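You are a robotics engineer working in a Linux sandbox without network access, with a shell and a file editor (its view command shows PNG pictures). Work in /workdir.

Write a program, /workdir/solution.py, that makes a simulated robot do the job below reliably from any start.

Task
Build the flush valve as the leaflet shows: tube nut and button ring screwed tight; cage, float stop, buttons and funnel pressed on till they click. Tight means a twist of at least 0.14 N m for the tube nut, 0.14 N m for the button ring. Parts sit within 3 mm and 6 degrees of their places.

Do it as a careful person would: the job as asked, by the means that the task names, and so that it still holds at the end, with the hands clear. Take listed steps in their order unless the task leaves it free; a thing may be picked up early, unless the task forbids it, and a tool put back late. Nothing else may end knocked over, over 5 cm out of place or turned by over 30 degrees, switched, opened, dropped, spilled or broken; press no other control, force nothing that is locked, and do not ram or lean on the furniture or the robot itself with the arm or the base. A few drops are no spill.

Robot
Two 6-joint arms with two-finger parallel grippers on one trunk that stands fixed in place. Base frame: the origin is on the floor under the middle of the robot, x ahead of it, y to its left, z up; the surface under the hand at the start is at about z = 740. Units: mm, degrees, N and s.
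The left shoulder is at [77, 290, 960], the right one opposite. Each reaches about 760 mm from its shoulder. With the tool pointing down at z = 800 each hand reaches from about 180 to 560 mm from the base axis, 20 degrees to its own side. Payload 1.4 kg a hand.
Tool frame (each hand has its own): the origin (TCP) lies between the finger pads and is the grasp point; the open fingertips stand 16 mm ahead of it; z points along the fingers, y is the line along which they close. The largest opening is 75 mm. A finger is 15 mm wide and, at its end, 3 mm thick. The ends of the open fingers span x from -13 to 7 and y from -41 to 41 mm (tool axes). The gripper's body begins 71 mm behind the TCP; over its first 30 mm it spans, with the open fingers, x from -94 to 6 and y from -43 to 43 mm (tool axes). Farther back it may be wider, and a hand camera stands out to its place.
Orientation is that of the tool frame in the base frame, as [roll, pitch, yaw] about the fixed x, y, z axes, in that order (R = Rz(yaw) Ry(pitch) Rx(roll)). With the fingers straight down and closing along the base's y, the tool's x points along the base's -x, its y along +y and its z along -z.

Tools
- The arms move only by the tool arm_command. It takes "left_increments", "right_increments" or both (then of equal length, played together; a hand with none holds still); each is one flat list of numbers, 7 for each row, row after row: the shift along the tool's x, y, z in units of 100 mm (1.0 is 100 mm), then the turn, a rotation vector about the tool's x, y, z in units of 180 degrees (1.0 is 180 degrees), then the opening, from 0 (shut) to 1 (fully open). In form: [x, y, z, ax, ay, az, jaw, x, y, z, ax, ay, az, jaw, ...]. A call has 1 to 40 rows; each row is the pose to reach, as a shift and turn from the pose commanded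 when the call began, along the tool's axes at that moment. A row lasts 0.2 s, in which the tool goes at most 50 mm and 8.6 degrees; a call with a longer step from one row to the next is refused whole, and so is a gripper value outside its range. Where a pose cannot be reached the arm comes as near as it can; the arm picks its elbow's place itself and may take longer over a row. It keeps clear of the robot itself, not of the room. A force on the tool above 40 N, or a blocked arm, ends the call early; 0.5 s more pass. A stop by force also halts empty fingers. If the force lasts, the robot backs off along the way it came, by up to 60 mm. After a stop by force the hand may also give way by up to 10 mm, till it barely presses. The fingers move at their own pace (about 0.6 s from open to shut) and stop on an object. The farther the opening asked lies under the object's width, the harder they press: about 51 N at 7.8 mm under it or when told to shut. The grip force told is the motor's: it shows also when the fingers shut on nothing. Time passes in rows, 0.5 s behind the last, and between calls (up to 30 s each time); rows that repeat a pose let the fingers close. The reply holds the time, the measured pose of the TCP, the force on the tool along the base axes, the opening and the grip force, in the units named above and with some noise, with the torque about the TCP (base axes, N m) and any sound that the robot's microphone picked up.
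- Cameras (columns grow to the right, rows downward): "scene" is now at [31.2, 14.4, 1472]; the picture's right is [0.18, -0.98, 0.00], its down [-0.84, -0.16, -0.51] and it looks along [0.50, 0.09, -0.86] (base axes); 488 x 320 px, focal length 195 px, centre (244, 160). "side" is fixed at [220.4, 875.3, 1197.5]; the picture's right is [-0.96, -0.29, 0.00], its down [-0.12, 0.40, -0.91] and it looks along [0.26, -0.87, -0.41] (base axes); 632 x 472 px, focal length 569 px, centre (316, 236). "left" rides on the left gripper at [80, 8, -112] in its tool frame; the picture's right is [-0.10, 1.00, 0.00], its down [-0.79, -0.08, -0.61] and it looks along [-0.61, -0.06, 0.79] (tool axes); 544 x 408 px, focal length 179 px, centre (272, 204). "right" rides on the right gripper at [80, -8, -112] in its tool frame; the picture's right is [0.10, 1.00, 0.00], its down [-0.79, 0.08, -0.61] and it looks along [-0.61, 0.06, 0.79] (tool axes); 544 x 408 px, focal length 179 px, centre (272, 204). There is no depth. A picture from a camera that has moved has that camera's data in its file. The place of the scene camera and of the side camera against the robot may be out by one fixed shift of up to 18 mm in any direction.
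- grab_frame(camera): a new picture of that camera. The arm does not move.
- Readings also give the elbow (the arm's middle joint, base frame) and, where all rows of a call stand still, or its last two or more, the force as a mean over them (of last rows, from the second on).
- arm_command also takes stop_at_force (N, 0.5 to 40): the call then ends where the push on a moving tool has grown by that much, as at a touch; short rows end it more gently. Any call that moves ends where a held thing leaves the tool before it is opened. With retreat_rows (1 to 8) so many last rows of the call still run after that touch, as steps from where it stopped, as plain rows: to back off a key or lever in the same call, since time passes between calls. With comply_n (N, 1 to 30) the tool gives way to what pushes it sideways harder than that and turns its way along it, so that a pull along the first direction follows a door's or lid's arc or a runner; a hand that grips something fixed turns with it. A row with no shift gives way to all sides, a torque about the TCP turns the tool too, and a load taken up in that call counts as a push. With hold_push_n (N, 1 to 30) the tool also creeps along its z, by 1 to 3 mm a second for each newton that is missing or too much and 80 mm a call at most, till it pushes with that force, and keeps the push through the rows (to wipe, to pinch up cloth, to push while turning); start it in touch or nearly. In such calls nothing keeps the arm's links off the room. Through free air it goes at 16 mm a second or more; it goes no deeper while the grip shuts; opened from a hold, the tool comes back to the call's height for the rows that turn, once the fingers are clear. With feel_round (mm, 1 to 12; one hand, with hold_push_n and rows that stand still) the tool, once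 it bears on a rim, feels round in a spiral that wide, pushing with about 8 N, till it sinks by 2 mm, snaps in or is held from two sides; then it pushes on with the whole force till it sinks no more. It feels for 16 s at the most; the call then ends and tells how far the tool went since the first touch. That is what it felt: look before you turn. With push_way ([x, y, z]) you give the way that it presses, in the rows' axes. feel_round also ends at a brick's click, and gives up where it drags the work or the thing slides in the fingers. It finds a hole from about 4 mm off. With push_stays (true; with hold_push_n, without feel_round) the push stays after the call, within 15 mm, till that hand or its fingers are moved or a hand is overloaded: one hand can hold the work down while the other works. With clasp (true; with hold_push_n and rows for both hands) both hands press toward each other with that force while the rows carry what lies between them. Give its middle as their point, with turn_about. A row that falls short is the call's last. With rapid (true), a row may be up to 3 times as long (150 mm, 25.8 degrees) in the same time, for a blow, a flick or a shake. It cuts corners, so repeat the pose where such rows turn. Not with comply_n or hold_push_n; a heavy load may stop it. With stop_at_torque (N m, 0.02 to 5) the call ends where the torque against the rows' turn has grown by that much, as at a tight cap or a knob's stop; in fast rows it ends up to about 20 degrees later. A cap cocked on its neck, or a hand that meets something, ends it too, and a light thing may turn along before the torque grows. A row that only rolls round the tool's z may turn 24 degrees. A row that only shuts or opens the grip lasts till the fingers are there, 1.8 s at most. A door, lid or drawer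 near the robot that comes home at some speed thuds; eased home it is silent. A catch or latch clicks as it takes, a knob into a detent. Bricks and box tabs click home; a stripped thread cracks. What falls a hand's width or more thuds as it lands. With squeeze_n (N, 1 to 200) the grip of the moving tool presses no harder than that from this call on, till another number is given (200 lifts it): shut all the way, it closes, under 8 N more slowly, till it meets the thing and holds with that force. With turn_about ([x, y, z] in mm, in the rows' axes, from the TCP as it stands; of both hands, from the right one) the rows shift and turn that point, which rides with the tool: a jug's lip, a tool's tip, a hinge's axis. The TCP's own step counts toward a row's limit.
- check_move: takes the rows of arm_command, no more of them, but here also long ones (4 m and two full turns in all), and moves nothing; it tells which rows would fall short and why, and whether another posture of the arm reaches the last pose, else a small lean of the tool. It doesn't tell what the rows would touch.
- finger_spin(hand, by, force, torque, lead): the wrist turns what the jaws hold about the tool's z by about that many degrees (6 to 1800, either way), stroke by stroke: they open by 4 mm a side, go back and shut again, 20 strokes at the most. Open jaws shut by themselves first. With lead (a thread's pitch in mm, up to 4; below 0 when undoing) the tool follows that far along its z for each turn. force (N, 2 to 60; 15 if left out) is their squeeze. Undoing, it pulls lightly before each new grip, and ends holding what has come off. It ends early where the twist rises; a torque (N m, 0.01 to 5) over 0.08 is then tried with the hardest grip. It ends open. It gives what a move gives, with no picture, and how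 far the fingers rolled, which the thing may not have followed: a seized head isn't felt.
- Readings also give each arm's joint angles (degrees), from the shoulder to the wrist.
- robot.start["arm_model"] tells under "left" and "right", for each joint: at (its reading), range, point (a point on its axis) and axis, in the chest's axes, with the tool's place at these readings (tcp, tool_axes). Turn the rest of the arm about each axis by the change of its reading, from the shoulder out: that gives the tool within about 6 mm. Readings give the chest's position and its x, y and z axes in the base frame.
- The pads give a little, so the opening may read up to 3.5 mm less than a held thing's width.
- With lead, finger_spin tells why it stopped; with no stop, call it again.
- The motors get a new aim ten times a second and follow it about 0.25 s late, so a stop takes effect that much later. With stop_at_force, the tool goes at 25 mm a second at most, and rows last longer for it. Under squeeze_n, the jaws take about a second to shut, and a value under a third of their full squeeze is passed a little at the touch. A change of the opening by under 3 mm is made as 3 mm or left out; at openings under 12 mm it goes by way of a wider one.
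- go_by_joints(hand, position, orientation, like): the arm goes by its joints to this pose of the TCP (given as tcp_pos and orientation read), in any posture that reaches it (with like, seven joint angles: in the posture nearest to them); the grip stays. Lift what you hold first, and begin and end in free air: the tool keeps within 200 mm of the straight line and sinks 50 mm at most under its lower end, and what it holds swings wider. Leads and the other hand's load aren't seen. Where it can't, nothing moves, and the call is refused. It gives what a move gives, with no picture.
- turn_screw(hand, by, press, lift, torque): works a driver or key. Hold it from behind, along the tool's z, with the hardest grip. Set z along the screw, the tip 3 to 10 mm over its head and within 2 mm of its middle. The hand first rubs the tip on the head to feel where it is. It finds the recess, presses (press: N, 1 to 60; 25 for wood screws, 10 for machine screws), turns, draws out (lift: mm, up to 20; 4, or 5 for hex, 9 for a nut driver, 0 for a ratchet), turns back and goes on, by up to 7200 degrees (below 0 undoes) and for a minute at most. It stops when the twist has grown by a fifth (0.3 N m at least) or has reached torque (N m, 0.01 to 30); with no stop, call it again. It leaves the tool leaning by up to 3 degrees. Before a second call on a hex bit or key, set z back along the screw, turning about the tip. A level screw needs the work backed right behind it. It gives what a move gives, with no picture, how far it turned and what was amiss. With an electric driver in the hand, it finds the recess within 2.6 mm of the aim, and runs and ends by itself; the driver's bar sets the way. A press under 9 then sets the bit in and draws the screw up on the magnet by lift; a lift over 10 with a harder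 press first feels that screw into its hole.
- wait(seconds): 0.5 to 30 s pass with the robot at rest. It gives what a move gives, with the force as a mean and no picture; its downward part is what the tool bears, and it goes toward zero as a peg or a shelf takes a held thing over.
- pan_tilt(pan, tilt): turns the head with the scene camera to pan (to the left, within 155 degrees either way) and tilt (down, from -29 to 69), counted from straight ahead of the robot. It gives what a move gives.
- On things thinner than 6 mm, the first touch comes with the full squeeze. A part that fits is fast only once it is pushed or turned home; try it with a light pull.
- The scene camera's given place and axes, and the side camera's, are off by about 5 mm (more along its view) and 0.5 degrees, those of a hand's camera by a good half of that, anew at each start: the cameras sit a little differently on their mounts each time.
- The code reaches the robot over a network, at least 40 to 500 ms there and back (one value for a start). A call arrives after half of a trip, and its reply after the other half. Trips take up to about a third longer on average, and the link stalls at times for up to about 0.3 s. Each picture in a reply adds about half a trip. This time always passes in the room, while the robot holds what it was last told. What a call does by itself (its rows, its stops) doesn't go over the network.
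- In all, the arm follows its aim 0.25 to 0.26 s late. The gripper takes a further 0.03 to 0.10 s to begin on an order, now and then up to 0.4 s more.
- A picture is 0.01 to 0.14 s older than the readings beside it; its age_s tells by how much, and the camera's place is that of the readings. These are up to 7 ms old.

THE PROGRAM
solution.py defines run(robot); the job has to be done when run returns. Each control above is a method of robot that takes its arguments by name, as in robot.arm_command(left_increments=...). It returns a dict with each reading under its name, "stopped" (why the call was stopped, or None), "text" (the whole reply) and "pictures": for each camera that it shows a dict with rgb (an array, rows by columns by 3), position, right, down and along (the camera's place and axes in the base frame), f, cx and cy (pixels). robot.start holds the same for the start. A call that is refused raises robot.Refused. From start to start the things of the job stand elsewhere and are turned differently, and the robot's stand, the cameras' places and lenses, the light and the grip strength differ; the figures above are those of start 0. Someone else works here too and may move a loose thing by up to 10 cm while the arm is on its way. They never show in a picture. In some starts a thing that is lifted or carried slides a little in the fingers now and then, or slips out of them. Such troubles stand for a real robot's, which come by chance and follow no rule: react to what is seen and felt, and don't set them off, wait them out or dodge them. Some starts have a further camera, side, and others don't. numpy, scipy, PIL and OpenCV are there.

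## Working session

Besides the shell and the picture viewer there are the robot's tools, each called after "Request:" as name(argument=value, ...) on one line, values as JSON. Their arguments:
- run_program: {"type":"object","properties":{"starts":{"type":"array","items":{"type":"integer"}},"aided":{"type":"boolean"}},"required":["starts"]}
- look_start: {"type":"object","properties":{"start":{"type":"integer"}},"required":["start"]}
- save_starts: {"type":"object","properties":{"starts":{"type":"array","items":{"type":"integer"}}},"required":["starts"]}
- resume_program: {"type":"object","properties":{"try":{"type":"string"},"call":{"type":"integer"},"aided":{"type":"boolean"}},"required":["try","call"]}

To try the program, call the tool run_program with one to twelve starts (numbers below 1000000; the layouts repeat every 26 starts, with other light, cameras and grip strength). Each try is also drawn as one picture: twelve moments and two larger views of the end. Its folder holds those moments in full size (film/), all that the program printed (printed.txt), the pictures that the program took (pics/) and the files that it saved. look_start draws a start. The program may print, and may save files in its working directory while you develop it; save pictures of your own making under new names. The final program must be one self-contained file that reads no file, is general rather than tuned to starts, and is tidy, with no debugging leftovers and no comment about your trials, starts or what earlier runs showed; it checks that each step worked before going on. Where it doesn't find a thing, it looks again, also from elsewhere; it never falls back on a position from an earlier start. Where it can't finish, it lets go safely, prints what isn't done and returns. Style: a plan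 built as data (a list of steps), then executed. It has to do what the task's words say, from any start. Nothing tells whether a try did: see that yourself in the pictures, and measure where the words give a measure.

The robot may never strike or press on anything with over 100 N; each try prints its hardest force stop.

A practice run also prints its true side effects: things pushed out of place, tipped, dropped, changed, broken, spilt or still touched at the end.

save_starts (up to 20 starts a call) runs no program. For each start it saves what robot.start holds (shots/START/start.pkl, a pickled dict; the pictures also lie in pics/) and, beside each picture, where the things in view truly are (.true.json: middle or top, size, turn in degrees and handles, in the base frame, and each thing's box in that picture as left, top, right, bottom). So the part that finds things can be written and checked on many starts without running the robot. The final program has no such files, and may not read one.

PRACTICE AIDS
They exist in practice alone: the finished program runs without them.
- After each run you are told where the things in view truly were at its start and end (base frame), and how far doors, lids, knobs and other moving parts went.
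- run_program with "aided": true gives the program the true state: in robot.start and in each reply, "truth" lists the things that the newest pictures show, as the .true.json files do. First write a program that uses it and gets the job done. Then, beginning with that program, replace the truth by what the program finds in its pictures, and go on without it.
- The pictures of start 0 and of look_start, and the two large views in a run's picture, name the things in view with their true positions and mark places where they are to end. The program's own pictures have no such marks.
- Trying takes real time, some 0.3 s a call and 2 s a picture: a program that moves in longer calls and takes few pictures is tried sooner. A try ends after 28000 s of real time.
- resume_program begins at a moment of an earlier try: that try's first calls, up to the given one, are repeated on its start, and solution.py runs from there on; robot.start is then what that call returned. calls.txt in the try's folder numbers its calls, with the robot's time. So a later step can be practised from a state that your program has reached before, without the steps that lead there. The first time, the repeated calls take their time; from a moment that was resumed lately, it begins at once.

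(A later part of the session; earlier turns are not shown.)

```bash
cd /workdir && cat src/e_belief.py src/f_arms.py
```

```text
# ---------------------------------------------------------------- what is known, and how surely

def spread(mm, degrees):
    return np.r_[np.broadcast_to(mm, 3), rad(np.broadcast_to(degrees, 3))]


# An arm's errors: joint offsets, their drift with posture, the joints' give under the hand's weight, the shoulder's pose.
OFFSET, DRIFT, GIVE, BASE = (slice(6 * k, 6 * k + 6) for k in range(4))
ARM_SPREAD = np.r_[1.2, 1.2, 1.2, 4, 4, 4, 0.15, 0.2, 0.2, 0.3, 0.3, 0.3, 0, 0.3, 0.3, 0.6, 0.6, 0.6, spread(10, 0.6)]
ARM_USUAL = np.r_[np.zeros(12), 0, 0.05, 0.05, 0.4, 0.5, 0, spread(0, [0, -0.7, 0])]
HAND_MASS_CENTRE = np.array([-44, 0, -110.0])


def weight_levers(points, axes, tool):
    return np.cross(axes, carry(tool, HAND_MASS_CENTRE)[..., None, :] - points)[..., 2] / -100


class Belief:
    """An iterated Kalman filter over both arms' errors and a tree of poses: cameras, parts and their parents."""

    def __init__(self, names):
        self.slot, size = {}, 0
        for name in (*SIDE, *names):
            width = len(ARM_SPREAD) if name in SIDE else 6
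            self.slot[name], size = slice(size, size + width), size + width
        self.cov = np.zeros((size, size))
        self.errors, self.joints, self.local, self.parent = {}, {}, {}, {}
        for hand in SIDE:
            self.errors[hand] = ARM_USUAL
            self.cov[self.slot[hand], self.slot[hand]] = np.diag(ARM_SPREAD ** 2)

    def __contains__(self, name):
        return name in self.local

    def read(self, hand, q):
        """Takes new joint readings; the drift fades and is renewed as the joints move."""
        moved = abs(q - self.joints.get(hand, q))
        self.joints[hand] = q
        keep = np.exp(-(moved.sum() / 300 + 0.15 * np.tanh(moved.max() / 2) ** 2))
        rows = np.arange(len(self.cov))[self.slot[hand]][DRIFT]
        self.errors[hand] = np.array(self.errors[hand])
        self.errors[hand][DRIFT] *= keep
        self.cov[rows] *= keep
        self.cov[:, rows] *= keep
        self.cov[rows, rows] += (1 - keep ** 2) * ARM_SPREAD[DRIFT] ** 2

    def base(self, hand):
        return shift(*shoulder(hand)) @ exp(self.errors[hand][BASE]) @ shift(*-shoulder(hand))

    def bend(self, hand, q):
        e = self.errors[hand]
        return e[OFFSET] + e[DRIFT] + e[GIVE] * weight_levers(*joint_screws(hand, q))

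    def tool(self, hand, q):
        """Where the tool truly is at these readings."""
        return self.base(hand) @ links(hand, q + self.bend(hand, q))[-1]

    def reach(self, hand, T):
        """The readings at which the tool truly is at T."""
        q = joints_for(hand, inv(self.base(hand)) @ T)
        return q - self.bend(hand, q - self.errors[hand][OFFSET])

    def frame(self, name):
        """A pose in the base frame, and how its small moves in its own axes hang on the state."""
        if name in SIDE:
            q = self.joints[name]
            points, axes, T = joint_screws(name, q + self.bend(name, q))
            turns = adjoint(inv(T)) @ rad(np.c_[np.cross(points, axes), axes].T)
            J = np.zeros((6, len(self.cov)))
            J[:, self.slot[name]] = np.c_[turns, turns, turns * weight_levers(points, axes, T),
                                          adjoint(inv(T) @ shift(*shoulder(name)))]
            return self.base(name) @ T, J
        if name is None:
            return np.eye(4), np.zeros((6, len(self.cov)))
        T, J = self.frame(self.parent[name])
        J = adjoint(inv(self.local[name])) @ J
        J[:, self.slot[name]] += np.eye(6)
        return T @ self.local[name], J

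    def __getitem__(self, name):
        if name in SIDE:
            return self.tool(name, self.joints[name])
        return np.eye(4) if name is None else self[self.parent[name]] @ self.local[name]

    def relative(self, seen_from, name):
        """The pose of name in the frame of an earlier frame() result, with its Jacobian."""
        (C, JC), (T, J) = seen_from, self.frame(name)
        return inv(C) @ T, J - adjoint(inv(T) @ C) @ JC

    def put(self, name, parent, local, sigma, axes=None):
        """Starts afresh with a pose in the parent's frame."""
        self.parent[name], self.local[name] = parent, local
        self.cov[self.slot[name]] = self.cov[:, self.slot[name]] = 0
        self.loosen(name, sigma, axes)

    def loosen(self, name, sigma, axes=None):
        """Allows for an unseen move, given along the axes of a frame that is told in the parent's (default: these)."""
        local = self.local[name]
        A = adjoint(inv(local) @ (shift(*local[:3, 3]) if axes is None else axes))
        self.cov[self.slot[name], self.slot[name]] += A * sigma ** 2 @ A.T

    def attach(self, name, parent):
        """Hangs a pose on another parent without changing what is known."""
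        local, J = self.relative(self.frame(parent), name)
        self.cov[self.slot[name]] = J @ self.cov
        self.cov[:, self.slot[name]] = self.cov @ J.T
        self.parent[name], self.local[name] = parent, local

    def pin(self, name, misfit, sigma):
        """Takes in that misfit(pose in the parent's frame) is zero within sigma."""
        local, sigma = self.local[name], np.asarray(sigma, float)
        H = np.zeros((len(sigma), len(self.cov)))
        H[:, self.slot[name]] = np.transpose([misfit(local @ exp(1e-4 * e)) - misfit(local) for e in np.eye(6)]) / 1e-4
        self.become(self.updated(H / sigma[:, None], -misfit(local) / sigma)[0])

    def become(self, other):
        vars(self).update(vars(other))

    def forget(self, name):
        del self.local[name], self.parent[name]
        self.cov[self.slot[name]] = self.cov[:, self.slot[name]] = 0

    def copy(self):
        twin = copy(self)
        for key in ('cov', 'errors', 'joints', 'local', 'parent'):
            setattr(twin, key, getattr(self, key).copy())
        return twin

    def updated(self, H, z):
        """The belief after measurements z = H dx + unit noise, and the step dx to it."""
        PH = self.cov @ H.T
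        K = np.linalg.solve(H @ PH + np.eye(len(z)), PH.T).T
        dx, new = K @ z, self.copy()
        new.cov = self.cov - K @ PH.T
        new.cov = (new.cov + new.cov.T) / 2
        new.errors = {hand: e + dx[self.slot[hand]] for hand, e in self.errors.items()}
        new.local = {name: T @ exp(dx[self.slot[name]]) for name, T in self.local.items()}
        return new, dx


def edge_evidence(picture, M, edges, targets, weight, scale):
    """Boils the matched edges of one solid down to six rows of unit noise; edges may all seem a little out or aside."""
    miss = ((targets - picture.project(carry(M, edges.points))) * edges.normals).sum(1)
    J = np.c_[picture.gain(M, edges.points, edges.normals), 0.25 * edges.outline, 0.12 * edges.normals]
    weight = weight / (1 + (miss / scale) ** 2)
    weight = weight / (1 + weight.sum() / 80) / 0.35 ** 2
    A, b = J.T * weight @ J, J.T * weight @ miss
    nuisance = A[:6, 6:] @ np.linalg.inv(A[6:, 6:] + np.eye(3))
    power, axes = np.linalg.eigh(A[:6, :6] - nuisance @ A[6:, :6])
    root = np.sqrt(power.clip(1e-6))
    return root[:, None] * axes.T, axes.T @ (b[:6] - nuisance @ b[6:]) / root


def peaks(scores, count):
    """The highest local maxima of a map of shifts, as pairs of score and shift."""
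    y, x = np.nonzero(scores >= cv2.dilate(scores, np.ones((5, 5), np.uint8)))
    return [(scores[y[k], x[k]], np.array([x[k], y[k]]) - len(scores) // 2) for k in np.argsort(-scores[y, x])[:count]]


def consistent_shifts(candidates, cov):
    """The likeliest choice among candidates (index, gain, shift), given the joint covariance of all shifts."""
    best, best_total = {}, 0
    for seed in sorted(candidates, key=lambda c: -c[1])[:6]:
        mean, C, chosen, total, left = np.zeros(len(cov)), cov, {}, 0, [seed]
        while left:
            rated = []
            for k, gain, offset in left:
                at = slice(2 * k, 2 * k + 2)
                miss = offset - mean[at]
                surprise = miss @ np.linalg.solve(C[at, at], miss)
                rated.append((gain - surprise / 2 if surprise < 20 else -1, k, at, miss, offset))
            gain, k, at, miss, offset = max(rated, key=lambda r: r[0])
            if gain <= 0:
                break
            K = C[:, at] @ np.linalg.inv(C[at, at])
            mean, C, chosen[k], total = mean + K @ miss, C - K @ C[at], offset, total + gain
            left = [c for c in candidates if c[0] not in chosen]
        if total > best_total:
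            best, best_total = chosen, total
    return best


def align(prior, picture, camera, solids, screens):
    """Fits the belief to the edges of the solids (name: solid and colour); screens(belief, name) may hide them.

    Returns the new belief and, for each solid in view, its edges and how well the picture bears them out.
    """
    def edges_of(belief, names):
        C = belief[camera]
        found = {name: picture.edges(C, solids[name][0], belief[name], screens(belief, name)) for name in names}
        return {name: edges for name, edges in found.items() if edges and edges.size > 5}

    in_view, eye = edges_of(prior, solids), prior.frame(camera)
    names, rows, slack, candidates = list(in_view), [], [], []
    for k, (name, edges) in enumerate(in_view.items()):
        M, J = prior.relative(eye, name)
        rows.append(picture.gain(M, np.tile(edges.points.mean(0), (2, 1)), np.eye(2)) @ J)
        slack += [1.2 + 0.015 * edges.size] * 2
        reach = int(min(3.5 * np.sqrt(np.diag(rows[k] @ prior.cov @ rows[k].T).max()) + 4, 60))
        candidates += [(k, 25 * (score - 0.2), offset)
                       for score, offset in peaks(picture.scores(edges, solids[name][1], reach), 4) if score > 0.2]
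    chosen = {}
    if candidates:
        H, slack = np.vstack(rows), np.array(slack)
        chosen = consistent_shifts(candidates, H @ prior.cov @ H.T + np.diag(slack ** 2))
    rating = {name: (edges, 0.0) for name, edges in in_view.items()}
    while chosen:
        pick = np.ravel([(2 * k, 2 * k + 1) for k in chosen])
        belief, dx = prior.updated(H[pick] / slack[pick, None], np.ravel(list(chosen.values())) / slack[pick])
        doubt = belief.cov
        for shrink in (1.0, 0.5, 0.0):
            matched, eye = {}, belief.frame(camera)
            for name, edges in edges_of(belief, [names[k] for k in chosen]).items():
                M, J = belief.relative(eye, name)
                G = picture.gain(M, edges.points, edges.normals)
                sigma = np.hypot(0.8, shrink * np.sqrt((G @ (J @ doubt @ J.T) * G).sum(1)))
                offset, strength = picture.match(edges, sigma)
                weight = edges.weight / edges.length.clip(2) * strength / (strength + 15)
                weight *= 0.4 if solids[name][1] == 'chrome' else 1
                matched[name] = edges, edges.pixels + offset[:, None] * edges.normals, weight, 0.6 * sigma
            for _ in range(2 * bool(matched)):
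                eye, blocks = belief.frame(camera), []
                for name, evidence in matched.items():
                    M, J = belief.relative(eye, name)
                    A, z = edge_evidence(picture, M, *evidence)
                    blocks.append(np.c_[A @ J, z + A @ J @ dx])
                blocks = np.vstack(blocks)
                belief, dx = prior.updated(blocks[:, :-1], blocks[:, -1])
        for name, edges in edges_of(belief, matched).items():
            shape, colour = picture.agreement(edges, solids[name][1])
            rating[name] = edges, shape * min(1, 0.6 + colour)
        good = {k: offset for k, offset in chosen.items() if rating[names[k]][1] > FAIR}
        if len(good) == len(chosen):
            return belief, rating
        chosen = good
    return prior, rating


FAIR = 0.35


# ---------------------------------------------------------------- moving the arms

COMPLIANCE = np.array([0.8, 0.82, 0.82, 2.9, 6.3, 6.3])      # degrees per N m
FULL_OPENING = 75.0


class Trouble(Exception):
    """A step went wrong in a way that another attempt may mend."""


def ease(path, mm, degrees):
    """Where along a dense list of poses the rows fall (as fractional indices), starting and ending at half pace."""
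    step = inv(path[:-1]) @ path[1:]
    angle = deg(np.arccos(((np.trace(step, axis1=1, axis2=2) - 2) / 2).clip(-1, 1)))
    length = np.r_[0, np.maximum(norm(step[:, :3, 3], axis=1) / mm, angle / degrees).cumsum()]
    pace = np.r_[0.5, np.ones(max(int(np.ceil(length[-1] - 1)), 0)), 0.5] if length[-1] > 0.5 else np.ones(1)
    return np.interp(pace.cumsum() / pace.sum() * length[-1], length, np.arange(len(path)))


class Arms:
    """Sends rows, keeps track of the commanded poses and hands the readings to the belief."""

    def __init__(self, robot, belief):
        self.robot, self.belief, self.reply = robot, belief, robot.start
        self.aim = {hand: self.read_pose(hand) for hand in SIDE}
        self.jaw = {hand: min(self.opening(hand), FULL_OPENING) for hand in SIDE}
        self.lag = {hand: np.outer([-1, 1], [0.08, 0.25, 0.1, 0.2, 0.15, 0.12]) for hand in SIDE}
        self.loaded = dict.fromkeys(SIDE, False)
        self.heard = ''
        self.take(robot.start)

    def read_pose(self, hand):
        R = Rotation.from_euler('xyz', self.reply[hand + '_orientation'], degrees=True)
        return pose(R.as_matrix(), self.reply[hand + '_tcp_pos'])

    def joints(self, hand):
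        return self.belief.joints[hand]

    def opening(self, hand):
        return self.reply[hand + '_opening']

    def load(self, hand):
        """Force and torque on the tool."""
        force = self.reply.get(hand + '_mean force') or self.reply[hand + '_contact_force']
        return np.r_[force, self.reply[hand + '_ft_torque']]

    def take(self, reply):
        self.reply = reply
        self.heard += ''.join(line for line in reply['text'].splitlines() if line.startswith('heard'))
        for hand in SIDE:
            self.belief.read(hand, joints_for(hand, self.read_pose(hand)))

    def send(self, hand, joints, hold=1, **options):
        """Commands a list of joint angles, row by row; tells whether the arm was let run to the end."""
        poses = [self.aim[hand]]
        for T in links(hand, np.clip(joints, JOINT_MIN - 3, JOINT_MAX + 0.5))[-1]:
            x = log(inv(poses[-1]) @ T)
            count = int(max(norm(x[:3]) / 48, deg(norm(x[3:])) / 8.3)) + 1
            poses += list(between(poses[-1], T, np.arange(1, count + 1) / count))
        return self.play(hand, poses[1:] + poses[-1:] * hold, **options)

    def play(self, hand, poses, may_stop=False, **options):
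        for first in range(0, len(poses), 40):
            rows = [np.r_[log(inv(self.aim[hand]) @ T) / np.repeat([100, np.pi], 3), self.jaw[hand] / FULL_OPENING]
                    for T in poses[first:first + 40]]
            self.take(self.robot.arm_command(**{hand + '_increments': np.ravel(rows).tolist()}, **options))
            self.aim[hand] = poses[first + len(rows) - 1]
            if self.reply['stopped'] or 'as far as the arm can' in self.reply['text']:
                self.aim[hand] = self.read_pose(hand)
                if self.reply['stopped'] and not may_stop:
                    raise Trouble(self.reply['stopped'])
                return False
        return True

    def commanded(self, hand):
        return joints_for(hand, self.aim[hand])

    def trail(self, hand):
        return self.commanded(hand) - self.joints(hand)

    def sweep(self, hand, stations, mm):
        """Moves by the joints through free air, and notes how far each trails its command one way or the other."""
        lag, last = self.lag[hand], stations[-1] - ([self.joints(hand)] + stations)[-2]
        stations = [self.commanded(hand), *stations[:-1], stations[-1] + np.where(last < 0, *lag)]
        rows = [a + (b - a) * at / 40 for a, b in zip(stations, stations[1:])
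                for at in ease(links(hand, np.linspace(a, b, 41))[-1], mm, 7.5)]
        if not self.send(hand, rows):
            raise Trouble('the %s hand falls short on its way' % hand)
        self.loaded[hand] = False
        if abs(self.trail(hand) - lag.mean(0)).max() > 1.5:
            self.aim[hand] = links(hand, self.joints(hand) + np.where(last < 0, *lag))[-1]
        for row, sign in zip(lag, (-1, 1)):
            row += (sign * last > 1) * 0.25 * (self.trail(hand) - row).clip(-1, 1)

    def yielding(self, hand, q, point, force):
        """How far the joints give when the hand exerts a force at a point of the tool."""
        points, axes, T = joint_screws(hand, q)
        return COMPLIANCE * (np.cross(axes, carry(T, point)[..., None, :] - points) @ force) / 1000

    def follow(self, hand, path, mm=12.0, degrees=7.0, hold=1, touch=False, **options):
        """Takes the true tool along a dense list of poses, leading the joints by their friction.

        touch tells that the move may end against something, so that the next one begins by taking the load off.
        """
        at, q = ease(path, mm, degrees), self.belief.reach(hand, path)
        q = np.stack([np.interp(at, np.arange(len(path)), column) for column in q.T], 1)
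        lag, now, rows = self.lag[hand], self.joints(hand), []
        trail = self.trail(hand).clip(*(np.sort(lag, 0) if self.loaded[hand] else (-3, 3)))
        for goal in q:
            step = goal - now
            extra = (np.where(step < 0, *lag) - trail) * (1 - np.exp(-abs(step) / 0.2))
            trail, now = trail + np.where((abs(step) > 1) | (extra * step > 0), extra, 0), goal
            rows.append(goal + trail)
        self.loaded[hand] = touch
        return self.send(hand, rows, hold, **options)

    def line(self, hand, T, **options):
        """Takes the true tool straight to T."""
        return self.follow(hand, between(self.belief[hand], T, np.linspace(0, 1, 9)), **options)

    def bear(self, hand, q, point, forces, hold=2, **options):
        """Pushes down at a point of the tool with these forces in turn; at the commands q the hand would just touch."""
        self.loaded[hand] = True
        rows = q + np.reshape(forces, (-1, 1)) * self.yielding(hand, q, point, [0, 0, -1])
        return self.send(hand, rows, hold, **options)

    def grip(self, hand, opening, squeeze=200):
        self.jaw[hand] = float(np.clip(opening, 0, FULL_OPENING))
        self.play(hand, [self.aim[hand]], squeeze_n=squeeze)

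    def steady_load(self, hand, count):
        """The mean of so many readings of force and torque."""
        loads = [self.load(hand)]
        for _ in range(count - 1):
            self.take(self.robot.wait(seconds=0.5))
            loads.append(self.load(hand))
        return np.mean(loads, axis=0)
```

```bash
cd /workdir && cat src/g_scene.py src/h_find.py
```

```text
# ---------------------------------------------------------------- the scene

def best_first(merit):
    order = np.argsort(-merit, axis=None)
    return order[np.isfinite(merit.flat[order])]


class Scene:
    """What stands where, and the moves and views that this leaves free."""

    def __init__(self, robot):
        self.robot = robot
        self.belief = Belief([*SHAPES, 'left camera', 'right camera', 'head'])
        self.arms = Arms(robot, self.belief)
        self.fixtures, self.table, self.site = [], None, None
        self.random = np.random.default_rng(0)
        self.mounts = {hand: inv(self.arms.read_pose(hand)) @ Picture(robot.start['pictures'][hand]).stated
                       for hand in SIDE}
        for hand, mount in self.mounts.items():
            self.belief.put(hand + ' camera', hand, mount, spread([2, 2, 5], 0.3), mount)

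    def parts(self):
        return [name for name in SHAPES if name in self.belief]

    def root(self, name):
        """The hand that carries a part, or None."""
        while name not in (None, *SIDE):
            name = self.belief.parent[name]
        return name

    def arm_solids(self, hand, q, opening=None):
        """The solids of an arm and their poses at the readings q; with an opening given, of the empty hand."""
        belief = self.belief
        frames = [belief.base(hand) @ T for T in links(hand, q + belief.bend(hand, q))]
        held = [(SHAPES[name], frames[-1] @ inv(belief[hand]) @ belief[name])
                for name in self.parts() if self.root(name) == hand and opening is None]
        solids = gripper(hand, opening or round(self.arms.opening(hand)))
        return [(solid, frames[-1]) for solid in solids] + held + [(solid, frames[k]) for k, solid in ARM_LINKS]

    def other_arm(self, hand):
        return self.arm_solids(OTHER[hand], self.arms.joints(OTHER[hand]))

    def standing(self, but=()):
        return self.fixtures + [(SHAPES[name], self.belief[name]) for name in self.parts()
                                if name not in but and not self.root(name)]

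    def room(self, hand, q, obstacles, opening=None, arm=None):
        """The gap that the arm keeps at each of the readings q; arm is the other arm's solids.

        With an opening given the hand is at work, and its fingertips may come closer than the rest.
        """
        solids, least = self.arm_solids(hand, q, opening), np.full(len(q), FAR)
        for k, (solid, poses) in enumerate(solids):
            near = obstacles + [(TRUNK, np.eye(4))] * (k < len(solids) - len(ARM_LINKS))
            gaps = np.minimum(clearance(solid, poses, near), headroom(solid, poses))
            least = np.minimum(least, 3 * gaps + 1.5 if opening and k == 0 else gaps)
            if arm:
                least = np.minimum(least, (clearance(solid, poses, arm) - 8) * FAR / (FAR - 8))
        return least

    def ease_of(self, hand, poses, obstacles, opening, rise, strict=True):
        """How comfortably the hand works at each pose and up to rise mm above it; -inf where it can't."""
        merit, flat = np.full(poses.shape[:-2], -np.inf), poses.reshape(-1, 4, 4)
        k = np.flatnonzero((flat[:, 2, 2] < 0.1) & (abs(flat[:, 2, 1]) < 0.55))
        q, raised = self.belief.reach(hand, flat[k]), self.belief.reach(hand, lifted(flat[k], rise))
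        margin = np.minimum(joint_margin(q), joint_margin(raised))
        margin[abs(q - raised).max(1) > 60] = 0
        keep = (margin > (7 if strict else 1)) & np.all([headroom(solid, flat[k]) > 0.5 for solid in gripper(hand, opening)], axis=0)
        k, margin = k[keep], margin[keep]
        gap = self.room(hand, q[keep], obstacles, opening)
        slant = ((180 - tilt(flat[k])) / 40) ** 2 + 4 * abs(flat[k, 2, 1])
        merit.flat[k] = np.where(gap > (3 if strict else 0.5), -12 / gap.clip(0.5, 15) - 12 / margin.clip(1, 30) - slant, -np.inf)
        return merit

    def grasp_merits(self, hand, name, T, spare, rise, obstacles, strict):
        """Rates every grasp and heading for the part at T."""
        every, clear = grasps(name)
        merit = np.full(clear.shape, -np.inf)
        for width in {g.width for g in every}:
            rows = [k for k, g in enumerate(every) if g.width == width and clear[k].any()]
            poses = T @ np.array([every[k].tool(HEADINGS) for k in rows])
            usable = clear[rows]
            rated = np.full(usable.shape, -np.inf)
            rated[usable] = self.ease_of(hand, poses[usable], obstacles, every[rows[0]].opening(spare), rise, strict)
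            merit[rows] = rated
        return merit

    def route(self, hand, goal):
        """Joint stations that lead to the goal in free air, or None; it climbs from both ends till they can be joined."""
        belief, obstacles, arm = self.belief, self.standing(), self.other_arm(hand)
        ends = np.array([self.arms.joints(hand), goal])
        gaps, places, known = self.room(hand, ends, obstacles, arm=arm), belief.tool(hand, ends)[:, :3, 3], {}

        def free(a, b, margin):
            key = a.tobytes() + b.tobytes(), margin
            if key not in known:
                q = np.linspace(a, b, int(abs(b - a).max() / 2.5) + 3)
                away = norm(belief.tool(hand, q)[:, None, :3, 3] - places, axis=2)
                wanted = np.minimum(margin, (gaps - 1.5 + margin / 150 * away).min(1))
                known[key] = (self.room(hand, q, obstacles, arm=arm) >= wanted).all()
            return known[key]

        def climb(q, margin, jitter):
            chain = [q]
            for rise in (30, 50, 60, 70):
                T = belief.tool(hand, chain[-1])
                steps = np.r_[[belief.reach(hand, shift(z=rise) @ T)], chain[-1] + self.random.normal(0, jitter, (40, 6))]
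                steps = steps.clip(JOINT_MIN + 3, JOINT_MAX - 3)
                gain = (belief.tool(hand, steps)[:, 2, 3] - T[2, 3]).clip(None, rise)
                merit = gain + 2 * self.room(hand, steps, obstacles, arm=arm) - norm(steps - chain[-1], axis=1) / 4
                chain += list(islice((q for q in steps[best_first(merit)[:6]] if free(chain[-1], q, margin)), 1))
            return chain

        if gaps[1] < 0:
            return None
        if free(*ends, 18):
            return [goal]
        for margin, jitter in ((18, 4), (18, 8), (18, 14), (14, 20), (12, 8), (12, 14), (10, 25), (10, 25)):
            out, back = (climb(q, margin, jitter) for q in ends)
            for i, j in sorted(np.ndindex(len(out), len(back)), key=sum):
                if free(out[i], back[j], margin):
                    way = out[:i + 1] + back[j::-1]
                    for k in range(len(way) - 2, 0, -1):
                        if free(way[k - 1], way[k + 1], margin):
                            del way[k]
                    return way[1:]
        return None

    def above(self, hand, T):
        """The lowest pose straight over T at which the hand has room to swing, or else the roomiest."""
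        poses = shift(z=np.arange(0, 200, 15)) @ T
        q = self.belief.reach(hand, poses)
        gaps = self.room(hand, q, self.standing(), arm=self.other_arm(hand))
        passable = np.logical_and.accumulate((joint_margin(q) > 2) & (gaps > gaps[0] - 1.5))
        return poses[np.argmax(passable * gaps.clip(0, 14))]

    def travel(self, hand, T, mm=42.0):
        """Takes the hand to T through free air, and the other hand out of its way if need be."""
        arms, belief = self.arms, self.belief
        first, last = self.above(hand, belief[hand]), self.above(hand, T)
        if first[2, 3] > belief[hand][2, 3] + 1:
            arms.line(hand, first, mm=25, hold=0)
        way = self.route(hand, belief.reach(hand, last))
        if way is None and self.arms.jaw[OTHER[hand]] and not self.parked(OTHER[hand]) and T is not PARK[hand]:
            self.park(OTHER[hand])
            way = self.route(hand, belief.reach(hand, last))
        if way is None:
            raise Trouble('no free way for the %s hand' % hand)
        arms.sweep(hand, way, mm)
        if last[2, 3] > T[2, 3] + 1:
            arms.line(hand, T, mm=20)

    def parked(self, hand):
        return norm((self.belief[hand] - PARK[hand])[:3, 3]) < 50

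    def park(self, hand):
        if not self.parked(hand):
            self.travel(hand, PARK[hand])

    def make_way(self, hand, poses, opening=None):
        """Parks the other hand if it is near where this one is going to work."""
        solids = self.arm_solids(hand, self.belief.reach(hand, np.array(poses)), opening)
        if min(clearance(solid, T, self.other_arm(hand)).min() for solid, T in solids) < 20:
            self.park(OTHER[hand])

    def view(self, hand, point, merit, distances=(130, 170, 220), but=(), arm=None):
        """The pose from which the hand's camera sees the point best; merit rates the directions to the camera."""
        mount = self.belief.local[hand + ' camera']
        rays = np.array([(turn('y', -a) @ turn('x', b))[:3, 2] for a, b in ((14, -28), (14, 28), (33, -38), (33, 38), (0, -40), (0, 40))])
        spots = mount[:3, 3] + np.multiply.outer(distances, rays).reshape(-1, 3)
        heading, lean = np.mgrid[-180:180:15, -25:81:13].reshape(2, -1)
        poses = (shift(*point) @ down(heading, lean)[:, None] @ shift(*-spots.T)).reshape(-1, 4, 4)
        poses = np.r_[poses, [self.belief[hand]]]
        q = self.belief.reach(hand, poses)
        eyes, seen = carry(poses, mount[:3, 3]), carry(inv(poses @ mount), point)
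        score = merit(unit(eyes - point)) - np.log(seen[:, 2].clip(1)) - norm(q - self.arms.joints(hand), axis=1) / 400
        score[-1] += 0.3 if (abs(seen[-1, :2]) / [0.9, 0.6] < seen[-1, 2]).all() else -np.inf
        keep = (joint_margin(q) > 4) & np.isfinite(score)
        arm = self.other_arm(hand) if arm is None else arm
        for solid, T in self.standing(but) + arm[1:2]:
            keep[keep] = ~solid.hides(carry(inv(T), eyes[keep]), carry(inv(T), point))
        keep[-1] &= not any(solid.hides(mount[None, :3, 3], carry(inv(poses[-1]), point))[0]
                            for solid, _ in self.arm_solids(hand, q[-1])[:2])
        order = best_first(np.where(keep, score, -np.inf))
        for first in range(0, len(order), 60):
            batch = order[first:first + 60]
            batch = batch[self.room(hand, q[batch], self.standing(), arm=arm) > 15]
            if len(batch):
                return poses[batch[0]]
        return None

    def frame(self, camera):
        return Picture(self.robot.grab_frame(camera=camera)['pictures'][camera])

    def shoot(self, hand):
        """A picture taken with the arm at rest; the camera's stated place tells where the arm has crept to."""
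        for _ in range(4):
            picture, before = self.frame(hand), self.belief[hand]
            self.belief.read(hand, joints_for(hand, picture.stated @ inv(self.mounts[hand])))
            if norm((self.belief[hand] - before)[:3, 3]) < 0.7:
                break
        return picture

    def look(self, hand, *doubts):
        """Takes a picture and fits the belief to it; returns how well it bears out each part in view."""
        return self.study(self.shoot(hand), hand, *doubts)

    def study(self, picture, hand, *doubts):
        """For doubts, each a part and a spread, it also tries whether these parts have moved by so much."""
        solids = {name: (SHAPES[name], COLOUR[name]) for name in self.parts()}
        own, other = gripper(hand, round(self.arms.opening(hand)))[:2], self.other_arm(hand)
        other = other[:3] + other[-len(ARM_LINKS):]

        @lru_cache(maxsize=1)
        def placed(belief):
            return {name: (SHAPES[name], belief[name]) for name in solids}, [(solid, belief[hand]) for solid in own]

        def screens(belief, name):
            parts, fingers = placed(belief)
            return [v for n, v in parts.items() if n != name] + fingers + other

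        belief, rating = align(self.belief, picture, hand + ' camera', solids, screens)
        doubts = [doubt for doubt in doubts if doubt[0] in rating and rating[doubt[0]][1] < 0.7]
        if doubts:
            loose = self.belief.copy()
            for doubt in doubts:
                loose.loosen(*doubt)
            loose, second = align(loose, picture, hand + ' camera', solids, screens)
            if any(second[name][1] > max(rating[name][1] + 0.12, FAIR) for name, *_ in doubts if name in second):
                belief, rating = loose, second
        self.belief.become(belief)
        return rating

    def calibrate(self, hand, picture):
        """Fits the camera's place on the hand to the outline of the empty fingers."""
        fingers = {hand: (Fingers(self.arms.opening(hand)), 'dark')}
        belief, rating = align(self.belief, picture, hand + ' camera', fingers, lambda *_: [])
        if rating[hand][1] > 0.7:
            self.belief.become(belief)
        return rating[hand][1] > 0.7


PARK = {hand: shift(200, 450 * side, 1000) @ down(20 * side, 0) for hand, side in SIDE.items()}


# ---------------------------------------------------------------- finding things

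TABLE_HALF = np.array([357, 710.0])
TABLE_TOP = Solid(box((-357, 357), (-710, 710), (-1, 0)))
WALLS = Solid(box((365, 600), (-1000, 1000), (0, 900)), box((-600, 600), (-1100, -810), (0, 900)))
LEAFLET = Solid(Block([(x + t, y, z) for x, z in ((0, 0), (138, 263)) for y in (-210, 210) for t in (0, 4)]))
LEAFLET_ROOM = Solid(Block([(x, y, z) for x, z in ((-6, 0), (136, 272), (155, 272), (200, 0)) for y in (-222, 222)]))


def overhead(picture):
    """The picture as a camera in the same place would take it if it looked straight down, at 4 mm a pixel."""
    eye = picture.stated[:3, 3]
    v, u = np.mgrid[:330, :560]
    ground = np.dstack([1400.0 - 4 * v, 1120.0 - 4 * u, 0 * u + TABLE])
    return Picture(dict(rgb=picture.sample(picture.rgb, picture.project(carry(inv(picture.stated), ground))),
                        f=(eye[2] - TABLE) / 4, cx=(1122 - eye[1]) / 4, cy=(1402 - eye[0]) / 4, position=eye,
                        right=[0, -1, 0], down=[-1, 0, 0], along=[0, 0, -1]))


def locate(picture, camera, solid, colour, guesses, reach, screens=()):
    """Slides each guessed pose over the table by up to reach pixels; returns pairs of score and pose, best first."""
    found = []
    for T in guesses:
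        edges = picture.edges(camera, solid, T, screens)
        if edges:
            (score, offset), = peaks(picture.scores(edges, colour, reach), 1)
            middle = carry(T, edges.points.mean(0))
            moved = picture.on_level(camera, picture.project(carry(inv(camera), middle)) + offset, middle[2])
            found.append((score * min(1, 0.3 + edges.seen), shift(*moved - middle) @ T))
    return sorted(found, key=lambda pair: -pair[0])


def find_furniture(picture):
    """The poses of the table and of the leaflet on it, and the worse of their scores."""
    top = overhead(picture)

    def best(solid, colour, guesses, reach, yaws):
        score, T = locate(top, top.stated, solid, colour, guesses, reach)[0]
        for _ in range(2):
            score, T = locate(top, top.stated, solid, colour, T @ turn('z', yaws), 8)[0]
        return score, T

    guesses = shift(600, 0, TABLE) @ turn('z', np.arange(-60, 61, 2))
    score, table = best(TABLE_TOP, 'wood', guesses, 65, np.arange(-1, 1.1, 0.5))
    guesses = [table @ shift(x, y) @ turn('z', yaw) for x in (0, 150) for y in range(-450, 451, 150) for yaw in (-8, -3, 3, 8)]
    second, leaflet = best(LEAFLET, 'white', guesses, 35, np.arange(-4, 4.1))
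    return table, leaflet, min(score, second)


def bare(picture, camera, screens):
    """Where in the picture the screens leave the nearer part of the table in sight."""
    width, height = picture.extent
    P = picture.on_level(camera, np.mgrid[1.5:width:4, 1.5:height:4].T, TABLE)
    points, eye = P.reshape(-1, 3), camera[:3, 3]
    free = norm(points - eye, axis=1) < 650
    for solid, T in screens:
        free[free] = ~solid.hides(carry(inv(T), points[free]), carry(inv(T), eye))
    return cv2.erode(np.kron(free.reshape(P.shape[:2]), np.ones((4, 4))).astype(np.uint8), np.ones((5, 5))) > 0


def patches(mask):
    """The pixels of each patch in a mask."""
    count, labels, stats, _ = cv2.connectedComponentsWithStats(
        cv2.morphologyEx(mask.astype(np.uint8), cv2.MORPH_CLOSE, np.ones((3, 3))))
    return [np.argwhere(labels == k)[:, ::-1] for k in range(1, count) if 15 < stats[k, cv2.CC_STAT_AREA] < 25000]


def sighting(picture, camera, name, patch, screens):
    """The resting pose in which a part best explains a patch of its colour, with its score."""
    solid, best = SHAPES[name], (0, None)

    def silhouette(T):
        return cv2.convexHull(picture.project(carry(inv(camera) @ T, solid.extremes)).astype(np.float32))

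    area = cv2.contourArea(cv2.convexHull(patch.astype(np.int32)))
    for rank, rest in enumerate(rests(name)):
        spot = picture.on_level(camera, patch.mean(0), carry(rest, solid.middle)[2])
        turned = name in KEYED or lying(rest)
        guesses = shift(*spot[:2]) @ turn('z', np.arange(0, 360, 15) if turned else [0]) @ rest
        guesses = [T for T in guesses if 0.25 < area / cv2.contourArea(silhouette(T)) < 3]
        found = locate(picture, camera, solid, COLOUR[name], guesses, int(0.6 * np.sqrt(area)) + 4, screens)
        for _, T in found[:1 + 2 * turned]:
            middle = shift(*carry(T, solid.middle))
            guesses = middle @ turn('z', np.arange(-8, 9, 4) if turned else [0]) @ inv(middle) @ T
            for score, T in locate(picture, camera, solid, COLOUR[name], guesses, 3, screens)[:1]:
                outline = silhouette(T)
                covered = np.mean([cv2.pointPolygonTest(outline, tuple(map(float, pixel)), True) > -2.5
                                   for pixel in patch[::len(patch) // 40 + 1]])
                score *= min(1, 0.2 + covered) * (1 if rank == 0 else 0.93)
                best = max(best, (score, T), key=lambda pair: pair[0])
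    return best
```

```bash
cd /workdir && cat src/i_skills.py src/j_build.py
```

```text
# ---------------------------------------------------------------- handling parts

def pairing(name, pick, place):
    """The best grasp for both ends of a move: its merit, its index and the index of its heading at the pick."""
    total = pick + (place if name in KEYED else place.max(1, keepdims=True))
    return total.max(), *np.unravel_index(total.argmax(), total.shape)


class Handler(Scene):
    """Picks parts up and puts them down."""

    def settle(self, name):
        """Takes in that a part rests on the table."""
        belief = self.belief
        belief.attach(name, None)
        rest = min(rests(name), key=lambda R: abs(tilt(R) - tilt(belief[name])))
        if 1 < tilt(rest) < 179:
            belief.pin(name, lambda T: T[2, 2:] - rest[2, 2:], [0.002, 0.1])
        else:
            belief.pin(name, lambda T: T[2, [0, 1, 3]] - rest[2, [0, 1, 3]], [0.001, 0.001, 0.1])

    def level(self, name):
        """A part's pose; that of a round part that lies is rolled so that its y is level."""
        T = self.belief[name]
        return T @ turn('z', 180 + bearing(T[2, :2])) if name not in KEYED and 20 < tilt(T) < 160 else T

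    def merits(self, name, T, spare=6, rise=40, strict=True):
        obstacles = self.standing([name])
        return {hand: self.grasp_merits(hand, name, T, spare, rise, obstacles, strict) for hand in SIDE}

    def stages(self, name):
        """Free poses on the table from which a part could be taken anew, likeliest first."""
        spots = self.free_spots(name)
        upright, *others = rests(name)
        turned = [upright] if name in KEYED else [R for R in others if 45 < tilt(R) < 135]
        yield [shift(x, y) @ upright for x, y in spots]
        yield [shift(x, y) @ turn('z', yaw) @ R for x, y in spots[:2] for R in turned for yaw in range(0, 360, 45)]

    def next_move(self, name, goal):
        """The first move on the best way to a goal that is given by its merits, by way of the table if need be.

        Returns the hand, the grasp, its heading, and the pose on the table (None if the goal is within one move).
        """
        start = self.merits(name, self.level(name))
        nodes, batches = [(None, goal, 0.0)], self.stages(name)
        for batch in (None, *batches):
            if batch:
                fresh = [(T, self.merits(name, T)) for T in batch]
                known = fresh + [node[:2] for node in nodes[1:]]
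                for _ in range(2):
                    nodes = nodes[:1] + [(T, m, max(worth + pairing(name, m[h], n[h])[0] - 3
                                                    for _, n, worth in nodes for h in SIDE)) for T, m in known]
            options = [(worth + pairing(name, start[h], m[h])[0], h, T, m) for T, m, worth in nodes for h in SIDE]
            total, hand, T, merits = max(options, key=lambda option: option[0])
            if total > (-14 if batch else -8):
                break
        if not np.isfinite(total):
            raise Trouble('no grasp brings the %s nearer to its place' % name)
        _, k, heading = pairing(name, start[hand], merits[hand])
        return hand, grasps(name)[0][k], HEADINGS[heading], T

    def doubt(self, name):
        """How a part, with what it sits on, may have slid on the table."""
        while self.belief.parent[name]:
            name = self.belief.parent[name]
        return name, spread([4, 4, 0.1], [0.1, 0.1, 6])

    def miss(self, hand, T):
        return (self.belief[hand] - T)[:3, 3]

    def close_on(self, hand, name, grasp, target, squeeze):
        """Brings the open hand down round a part and shuts it; target() is the tool's pose as now believed."""
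        arms = self.arms
        for attempt in range(3):
            arms.line(hand, target(), mm=16)
            self.look(hand, self.doubt(name))
            if (abs(self.miss(hand, target())) < [1.3, 1.3, 1.5]).all():
                break
        if norm(self.miss(hand, target())) > 4:
            raise Trouble('the %s hand does not get round the %s' % (hand, name))
        arms.grip(hand, 0, squeeze)
        if not -6 < arms.opening(hand) - grasp.width < 2:
            raise Trouble('the fingers missed the %s' % name)

    def take(self, hand, name, grasp):
        """Takes in that the fingers have centred the part and now carry it."""
        belief = self.belief
        belief.attach(name, hand)
        belief.loosen(name, spread([0.4, 2, 0.3], [2, 0.6, 0.6 if name in KEYED else 2]), shift(PAD_X, 0, grasp.depth))
        belief.pin(name, lambda T: np.r_[carry(T, [0, 0, grasp.height])[1], T[1, 2]], [0.2, 0.01])

    def pick(self, hand, name, grasp, heading):
        self.seize(hand, name, grasp, heading, SQUEEZE.get(name, 35))
        self.take(hand, name, grasp)
        self.arms.line(hand, shift(z=30) @ self.belief[hand], mm=20)
        self.check_held(hand, name, grasp)

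    def seize(self, hand, name, grasp, heading, squeeze, spare=6):
        arms, belief = self.arms, self.belief
        before = self.level(name) @ grasp.tool(heading)

        def target():
            if name in KEYED or 20 < tilt(belief[name]) < 160:
                return self.level(name) @ grasp.tool(heading)
            return pose(before[:3, :3], carry(belief[name], [0, 0, grasp.height]) - before[:3, :3] @ [PAD_X, 0, grasp.depth])

        above = carry(belief[name], SHAPES[name].extremes)[:, 2].max() - before[2, 3] + 16
        arms.jaw[hand] = grasp.opening(spare)
        self.make_way(hand, [before, shift(z=40) @ before], grasp.opening(spare))
        self.travel(hand, lifted(before, min(above + 14, 60)))
        rating = self.look(hand, self.doubt(name))
        if name not in rating or rating[name][1] < FAIR:
            raise Trouble('the %s is not where it was' % name)
        if norm(self.miss(hand, target())[:2]) > 2.5:
            arms.line(hand, lifted(target(), min(above + 4, 55)))
        self.close_on(hand, name, grasp, target, squeeze)

    def check_held(self, hand, name, grasp, viewer=None):
        """Looks at the part in the fingers, allowing for its having slid."""
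        if self.arms.opening(hand) < grasp.width - 7:
            raise Trouble('the %s has slipped out of the fingers' % name)
        return self.look(viewer or hand, (name, spread([4, 0.2, 4], [0.5, 6, 1]), shift(PAD_X, 0, grasp.depth)))

    def tool_for(self, hand, name, T):
        """The tool's pose that puts the held part at T."""
        return T @ inv(self.belief.local[name])

    def best_turn(self, hand, name, grasp, T, rise):
        """The turn of the held part about its axis at T that suits the arm best."""
        turns = np.zeros(1) if name in KEYED else np.arange(0, 360, 5.0)
        poses = self.tool_for(hand, name, shift(z=2.5) @ T @ turn('z', turns))
        merit = self.ease_of(hand, poses, self.standing(), grasp.opening(4), rise, strict=False)
        if not np.isfinite(merit.max()):
            raise Trouble('the %s cannot be put there as it is held' % name)
        return turns[merit.argmax()]

    def let_go(self, hand, grasp, rise=35):
        self.arms.line(hand, self.belief[hand], hold=0)
        self.arms.grip(hand, grasp.opening(4))
        self.arms.line(hand, lifted(self.belief[hand], rise), mm=20)

    def put_down(self, hand, name, grasp, T):
        arms, belief = self.arms, self.belief
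        T = T @ turn('z', self.best_turn(hand, name, grasp, T, 40))
        self.make_way(hand, [self.tool_for(hand, name, T)])
        self.travel(hand, self.tool_for(hand, name, shift(z=25) @ T))
        belief.loosen(name, spread([0.5, 0.1, 0.5], [0.1, 1, 0.1]), shift(PAD_X, 0, grasp.depth))
        self.check_held(hand, name, grasp)
        arms.line(hand, self.tool_for(hand, name, shift(z=6) @ T), mm=16)
        arms.line(hand, self.tool_for(hand, name, shift(z=-2.5) @ T), mm=4)
        belief.attach(name, None)
        belief.loosen(name, spread([1, 1, 2], 2))
        self.settle(name)
        self.let_go(hand, grasp)
        self.look(hand, self.doubt(name))

    def fetch(self, name, goal):
        """Leaves the part in a hand that can take it to the goal; returns that hand and its grasp."""
        for _ in range(4):
            hand, grasp, heading, stage = self.next_move(name, goal())
            self.pick(hand, name, grasp, heading)
            if stage is None:
                return hand, grasp
            self.put_down(hand, name, grasp, stage)
        raise Trouble('the %s does not get into a good grasp' % name)

    def move(self, name, T):
        hand, grasp = self.fetch(name, lambda: self.merits(name, T))
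        self.put_down(hand, name, grasp, T)

    # ------------------------------------------------------------ room on the table

    def gaps(self, points, but=()):
        """How far each point (x, y) is from the other things on the table; tall ones count as nearer."""
        P = np.c_[points, np.full(len(points), TABLE + 8)]
        gaps = [solid.distance(carry(inv(T), P)) - 12 * (carry(T, solid.extremes)[:, 2].max() > TABLE + 40)
                for solid, T in self.standing(but)]
        return np.min(gaps, axis=0)

    def free_spots(self, name, lasting=False):
        """Spots on the table with room round them, where both hands reach; a lasting one is clear of the site."""
        spots = np.mgrid[200:620:15, -450:451:15].reshape(2, -1).T.astype(float)
        gap = np.minimum(self.gaps(spots, [name]), self.inside_table(spots) + 15)
        if lasting:
            gap = np.minimum(gap, WORK_ROOM.distance(carry(inv(self.site), np.c_[spots, np.full(len(spots), TABLE)])))
        gap -= norm(SHAPES[name].extremes[:, :2], axis=1).max()
        reach = np.array([norm(spots - shoulder(hand)[:2], axis=1) for hand in SIDE])
        merit = np.minimum(gap, 45) - (0.1 if lasting else 0.5) * (reach.max(0) - 450).clip(0)
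        merit -= (abs(reach.min(0) - 370) - 90).clip(0)
        chosen = []
        for k in best_first(np.where(gap > (25 if lasting else 10), merit, -np.inf)):
            if len(chosen) < 4 and all(norm(spots[k] - spot) > 60 for spot in chosen):
                chosen.append(spots[k])
        return chosen

    def inside_table(self, points):
        """How far inside the table's edges each point (x, y) is."""
        return (TABLE_HALF - abs((points - self.table[:2, 3]) @ self.table[:2, :2])).min(-1)

    def crowding(self, site):
        """The parts that lie where the valve would stand at that site."""
        return [name for name in self.parts() if name != 'foot' and not self.belief.parent[name]
                and WORK_ROOM.distance(carry(inv(site) @ self.belief[name], SHAPES[name].extremes)).min() < 0]

    def choose_site(self):
        """Where the foot shall stand: across the robot, with the socket well within reach of one hand."""
        options = []
        for hand, side in SIDE.items():
            for x, y in np.mgrid[280:501:15, 30:241:15].reshape(2, -1).T:
                site = shift(x, y * side, TABLE) @ turn('z', 90 * side)
                near = norm(carry(site, [SOCKET_X, 0, 0])[:2] - shoulder(hand)[:2])
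                far = norm(site[:2, 3] - shoulder(OTHER[hand])[:2])
                if (290 < near < 385 and self.inside_table(carry(site, SHAPES['foot'].corners)[:, :2]).min() > 25
                        and clearance(WORK_ROOM, site[None], self.fixtures)[0] > 0):
                    cost = abs(near - 330) / 25 + max(far - 450, 0) / 50 + len(self.crowding(site))
                    options.append((cost, hand, site))
        if not options:
            raise Trouble('there is no room on the table')
        return min(options, key=lambda option: option[0])[1:]


SQUEEZE = {'seal': 2.5}
WORK_ROOM = Solid(box((-100, 135), (-70, 70), (-10, 300)), box((-120, 180), (-115, 115), (33, 300)))


# ---------------------------------------------------------------- building

@dataclass(frozen=True)
class Fit:
    """A part, the part on which it sits, and its seat (x, z) there.

    stops are the heights over the seat at which it meets something, each with the play that it has there.
    """
    part: str
    base: str
    seat: tuple
    stops: tuple
    finish: str = 'rest'

    @property
    def clear(self):
        """The height over the seat at which the part is free of everything."""
        return self.stops[0][0] + 10 * (self.part == 'nut')


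SHOVED = ('foot', spread([4, 4, 0.1], [0.3, 0.3, 5]))


class Builder(Handler):
    """Puts parts together."""

    def seat(self, fit, height=0.0):
        T = self.belief[fit.base] @ shift(fit.seat[0], 0, fit.seat[1] + height)
        if fit.part == 'cover':
            T = T @ turn('z', bearing(carry(inv(T) @ self.belief['tube'], [0, 0, 130])))
        return T

    def offset(self, fit):
        """The part's pose seen from its seat."""
        return inv(self.seat(fit)) @ self.belief[fit.part]

    def stray(self, fit):
        """How far the part's mouth, or the cover's eye, is aside from where it has to pass."""
        points = np.array([[0, 0, 0]] + [[SOCKET_X, 0, 8]] * (fit.part == 'cover'))
        return norm((carry(self.offset(fit), points) - points)[:, :2], axis=1).max()

    def watch(self, hand, fit, poses):
        """Puts the other hand's camera where it sees the joint from the side, across this hand's own view."""
        viewer, belief = OTHER[hand], self.belief
        point = self.seat(fit, fit.stops[-1][0] + 4)[:3, 3]
        own = unit((carry(poses[-1], belief.local[hand + ' camera'][:3, 3]) - point)[:2])
        arm = [solid for T in poses for solid in self.arm_solids(hand, belief.reach(hand, T))]

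        def merit(towards):
            across = abs(unit(towards[:, :2]) @ [own[1], -own[0]])
            return 1.5 * across.clip(0, 0.8) - 1.5 * (abs(towards[:, 2] - 0.3) - 0.12).clip(0)

        T = self.view(viewer, point, merit, but=[fit.base], arm=arm)
        if T is None:
            self.make_way(hand, poses)
        elif norm(log(inv(T) @ belief[viewer])) > 1e-3:
            self.travel(viewer, T)
        return T is not None

    def inspect(self, hand, fit, grasp, watched):
        slid = fit.part, spread([3, 0.2, 3], [0.5, 5, 1]), shift(PAD_X, 0, grasp.depth)
        return [self.look(camera, slid, SHOVED) for camera in [hand] + [OTHER[hand]] * watched]

    def jostle(self, fit, grasp):
        """Allows for what a touch between the parts may have done."""
        self.belief.loosen('foot', spread([0.7, 0.7, 0.02], [0.05, 0.05, 0.7]))
        self.belief.loosen(fit.part, spread([0.3, 0.05, 0.3], [0.3, 1, 0.2]), shift(PAD_X, 0, grasp.depth))

    def bring_on(self, hand, fit, grasp):
        """Lowers the held part past each of its stops."""
        arms, belief = self.arms, self.belief
        top = fit.clear
        spin = turn('z', self.best_turn(hand, fit.part, grasp, self.seat(fit), top + 15))

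        def tool(height, aside=(0, 0)):
            return self.tool_for(hand, fit.part, self.seat(fit, height) @ shift(*aside) @ spin)

        self.make_way(hand, [tool(top + 15)])
        self.travel(hand, tool(top + 15))
        watched = self.watch(hand, fit, [tool(0), tool(top + 15)])
        belief.loosen(fit.part, spread([0.5, 0.1, 0.5], [0.1, 1, 0.1]), shift(PAD_X, 0, grasp.depth))
        self.inspect(hand, fit, grasp, watched)
        for height, play in fit.stops:
            threaded = fit.finish == 'screw' and height == fit.stops[-1][0]
            for attempt in range(6):
                for _ in range(3):
                    arms.line(hand, tool(height + 3.5), mm=8)
                    self.inspect(hand, fit, grasp, watched)
                    if self.stray(fit) < 0.6 * play:
                        break
                arms.line(hand, tool(height - 7.5), mm=2.5, hold=2)
                self.jostle(fit, grasp)
                if threaded or self.offset(fit)[2, 3] < height - 3:
                    break
                self.inspect(hand, fit, grasp, watched)
            else:
                raise Trouble('the %s does not go on' % fit.part)
        if fit.finish == 'rest':
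            for _ in range(3):
                before = self.offset(fit)[2, 3]
                if arms.line(hand, tool(-2), mm=5, stop_at_force=7) or before - self.offset(fit)[2, 3] < 2:
                    break
            self.jostle(fit, grasp)
        self.inspect(hand, fit, grasp, watched)
        return watched

    def bear(self, hand, q, point, start, end):
        """Changes the downward push at a point of the tool; q is the command at which the hand just touches."""
        forces = np.linspace(start, end, int(abs(end - start) / 5) + 2)[1:]
        return self.arms.send(hand, [q + self.arms.yielding(hand, q, point, [0, 0, -f]) for f in forces], hold=2)

    def press(self, hand, fit):
        """Presses the part in the fingers home, harder and harder till it clicks."""
        arms = self.arms
        q, point, last = arms.commanded(hand), (inv(self.belief[hand]) @ self.belief[fit.part])[:3, 3], 0
        arms.heard = ''
        for force in (8, 15, 21, 26, 30, 33):
            if not self.bear(hand, q, point, last, force):
                return 'snap' in arms.heard
            last = force
            if 'snap' in arms.heard:
                break
        self.bear(hand, arms.joints(hand), point, last, 0)
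        return 'snap' in arms.heard

    def regrip(self, fit):
        """Takes a part that is on its base from above."""
        merits = self.merits(fit.part, self.belief[fit.part], 4, 25, strict=False)
        steep = np.array([[-(g.lean / 15) ** 2] for g in grasps(fit.part)[0]])
        hand = max(SIDE, key=lambda h: (merits[h] + steep).max())
        merit, k, heading = pairing(fit.part, merits[hand], steep)
        if not np.isfinite(merit):
            raise Trouble('the %s cannot be gripped in its place' % fit.part)
        grasp = grasps(fit.part)[0][k]
        self.seize(hand, fit.part, grasp, HEADINGS[heading], 200, 4)
        return hand, grasp

    def leave(self, hand, fit, grasp):
        """Lets go of a part that is on its base."""
        belief = self.belief
        local = inv(belief[fit.base]) @ belief[fit.part]
        height = self.offset(fit)[2, 3]
        belief.put(fit.part, fit.base, shift(fit.seat[0], 0, fit.seat[1] + height) @ turn('z', bearing(local[:2, 0])),
                   spread([0.4, 0.4, 2], 1))
        self.let_go(hand, grasp, rise=25)

    def stroke(self, fit):
        """The hand, grasp, first heading and clockwise angle that give the longest turn on the part where it is."""
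        T, every, options = self.belief[fit.part], grasps(fit.part)[0], []
        for hand, merit in self.merits(fit.part, T, 4, 10).items():
            for k in np.flatnonzero(np.isfinite(merit).sum(1) > 1):
                q = self.belief.reach(hand, T @ every[k].tool(HEADINGS))
                for first in range(len(HEADINGS)):
                    worth, i = 0, first
                    while merit[k, i] > -6 and abs(q[i] - q[min(i + 1, first)]).max() < 40 and first - i < 13:
                        worth, i = worth + 1 / (1 - 0.2 * merit[k, i]), i - 1
                    options.append((worth, hand, every[k], HEADINGS[first], 15 * (first - i - 1)))
        return max(options, key=lambda option: option[0])[1:]

    def orbit(self, hand, fit, angle, push=0.0, **options):
        """Turns the hand clockwise about the part's axis."""
        axis, T = self.belief[fit.part], self.belief[hand]
        path = axis @ turn('z', -np.linspace(0, angle, int(abs(angle) / 3) + 2)) @ inv(axis) @ T
        return self.arms.follow(hand, path, push=((inv(T) @ axis)[:3, 3], [0, 0, -push]), **options)

    def fit(self, fit):
        hand, grasp = self.fetch(fit.part, lambda: self.merits(fit.part, self.seat(fit), 4, fit.clear + 15))
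        watched = self.bring_on(hand, fit, grasp)
        clicked = fit.finish != 'click' or abs(grasp.lean) <= 20 and self.press(hand, fit)
        self.leave(hand, fit, grasp)
        for camera in [hand] + [OTHER[hand]] * watched:
            self.look(camera, SHOVED)
        if not clicked:
            hand, grasp = self.regrip(fit)
            self.press(hand, fit)
            self.let_go(hand, grasp)
            self.belief.loosen(fit.part, spread([0.1, 0.1, 2], 0.5))
            self.look(hand, SHOVED)


PLAN = [
    Fit('tube', 'foot', (SOCKET_X, 16), ((18, 1.1),)),
    Fit('nut', 'tube', (0, 8), ((116, 1.2), (7, 1)), 'screw'),
    Fit('seal', 'foot', (0, 16), ((56, 1.4),)),
    Fit('piston', 'foot', (0, 30), ((42, 1.4),)),
    Fit('ring float', 'piston', (0, 4), ((64, 2),)),
    Fit('cage', 'foot', (0, 16), ((82, 4), (8, 1.5)), 'click'),
    Fit('side float', 'foot', (ROD_X, 50), ((50, 1.4),)),
    Fit('float stop', 'foot', (ROD_X, 90), ((10, 1.6),), 'click'),
    Fit('cover', 'cage', (0, 92), ((34, 1.4), (8, 2))),
    Fit('button ring', 'cover', (0, 14), ((8, 0.8),), 'screw'),
    Fit('small button', 'cover', (GREEN_X, 22), ((9, 1.5),), 'click'),
    Fit('large button', 'cover', (BLUE_X, 22), ((9, 1.5),), 'click'),
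    Fit('funnel', 'tube', (0, 124), ((10, 1),), 'click'),
]
```

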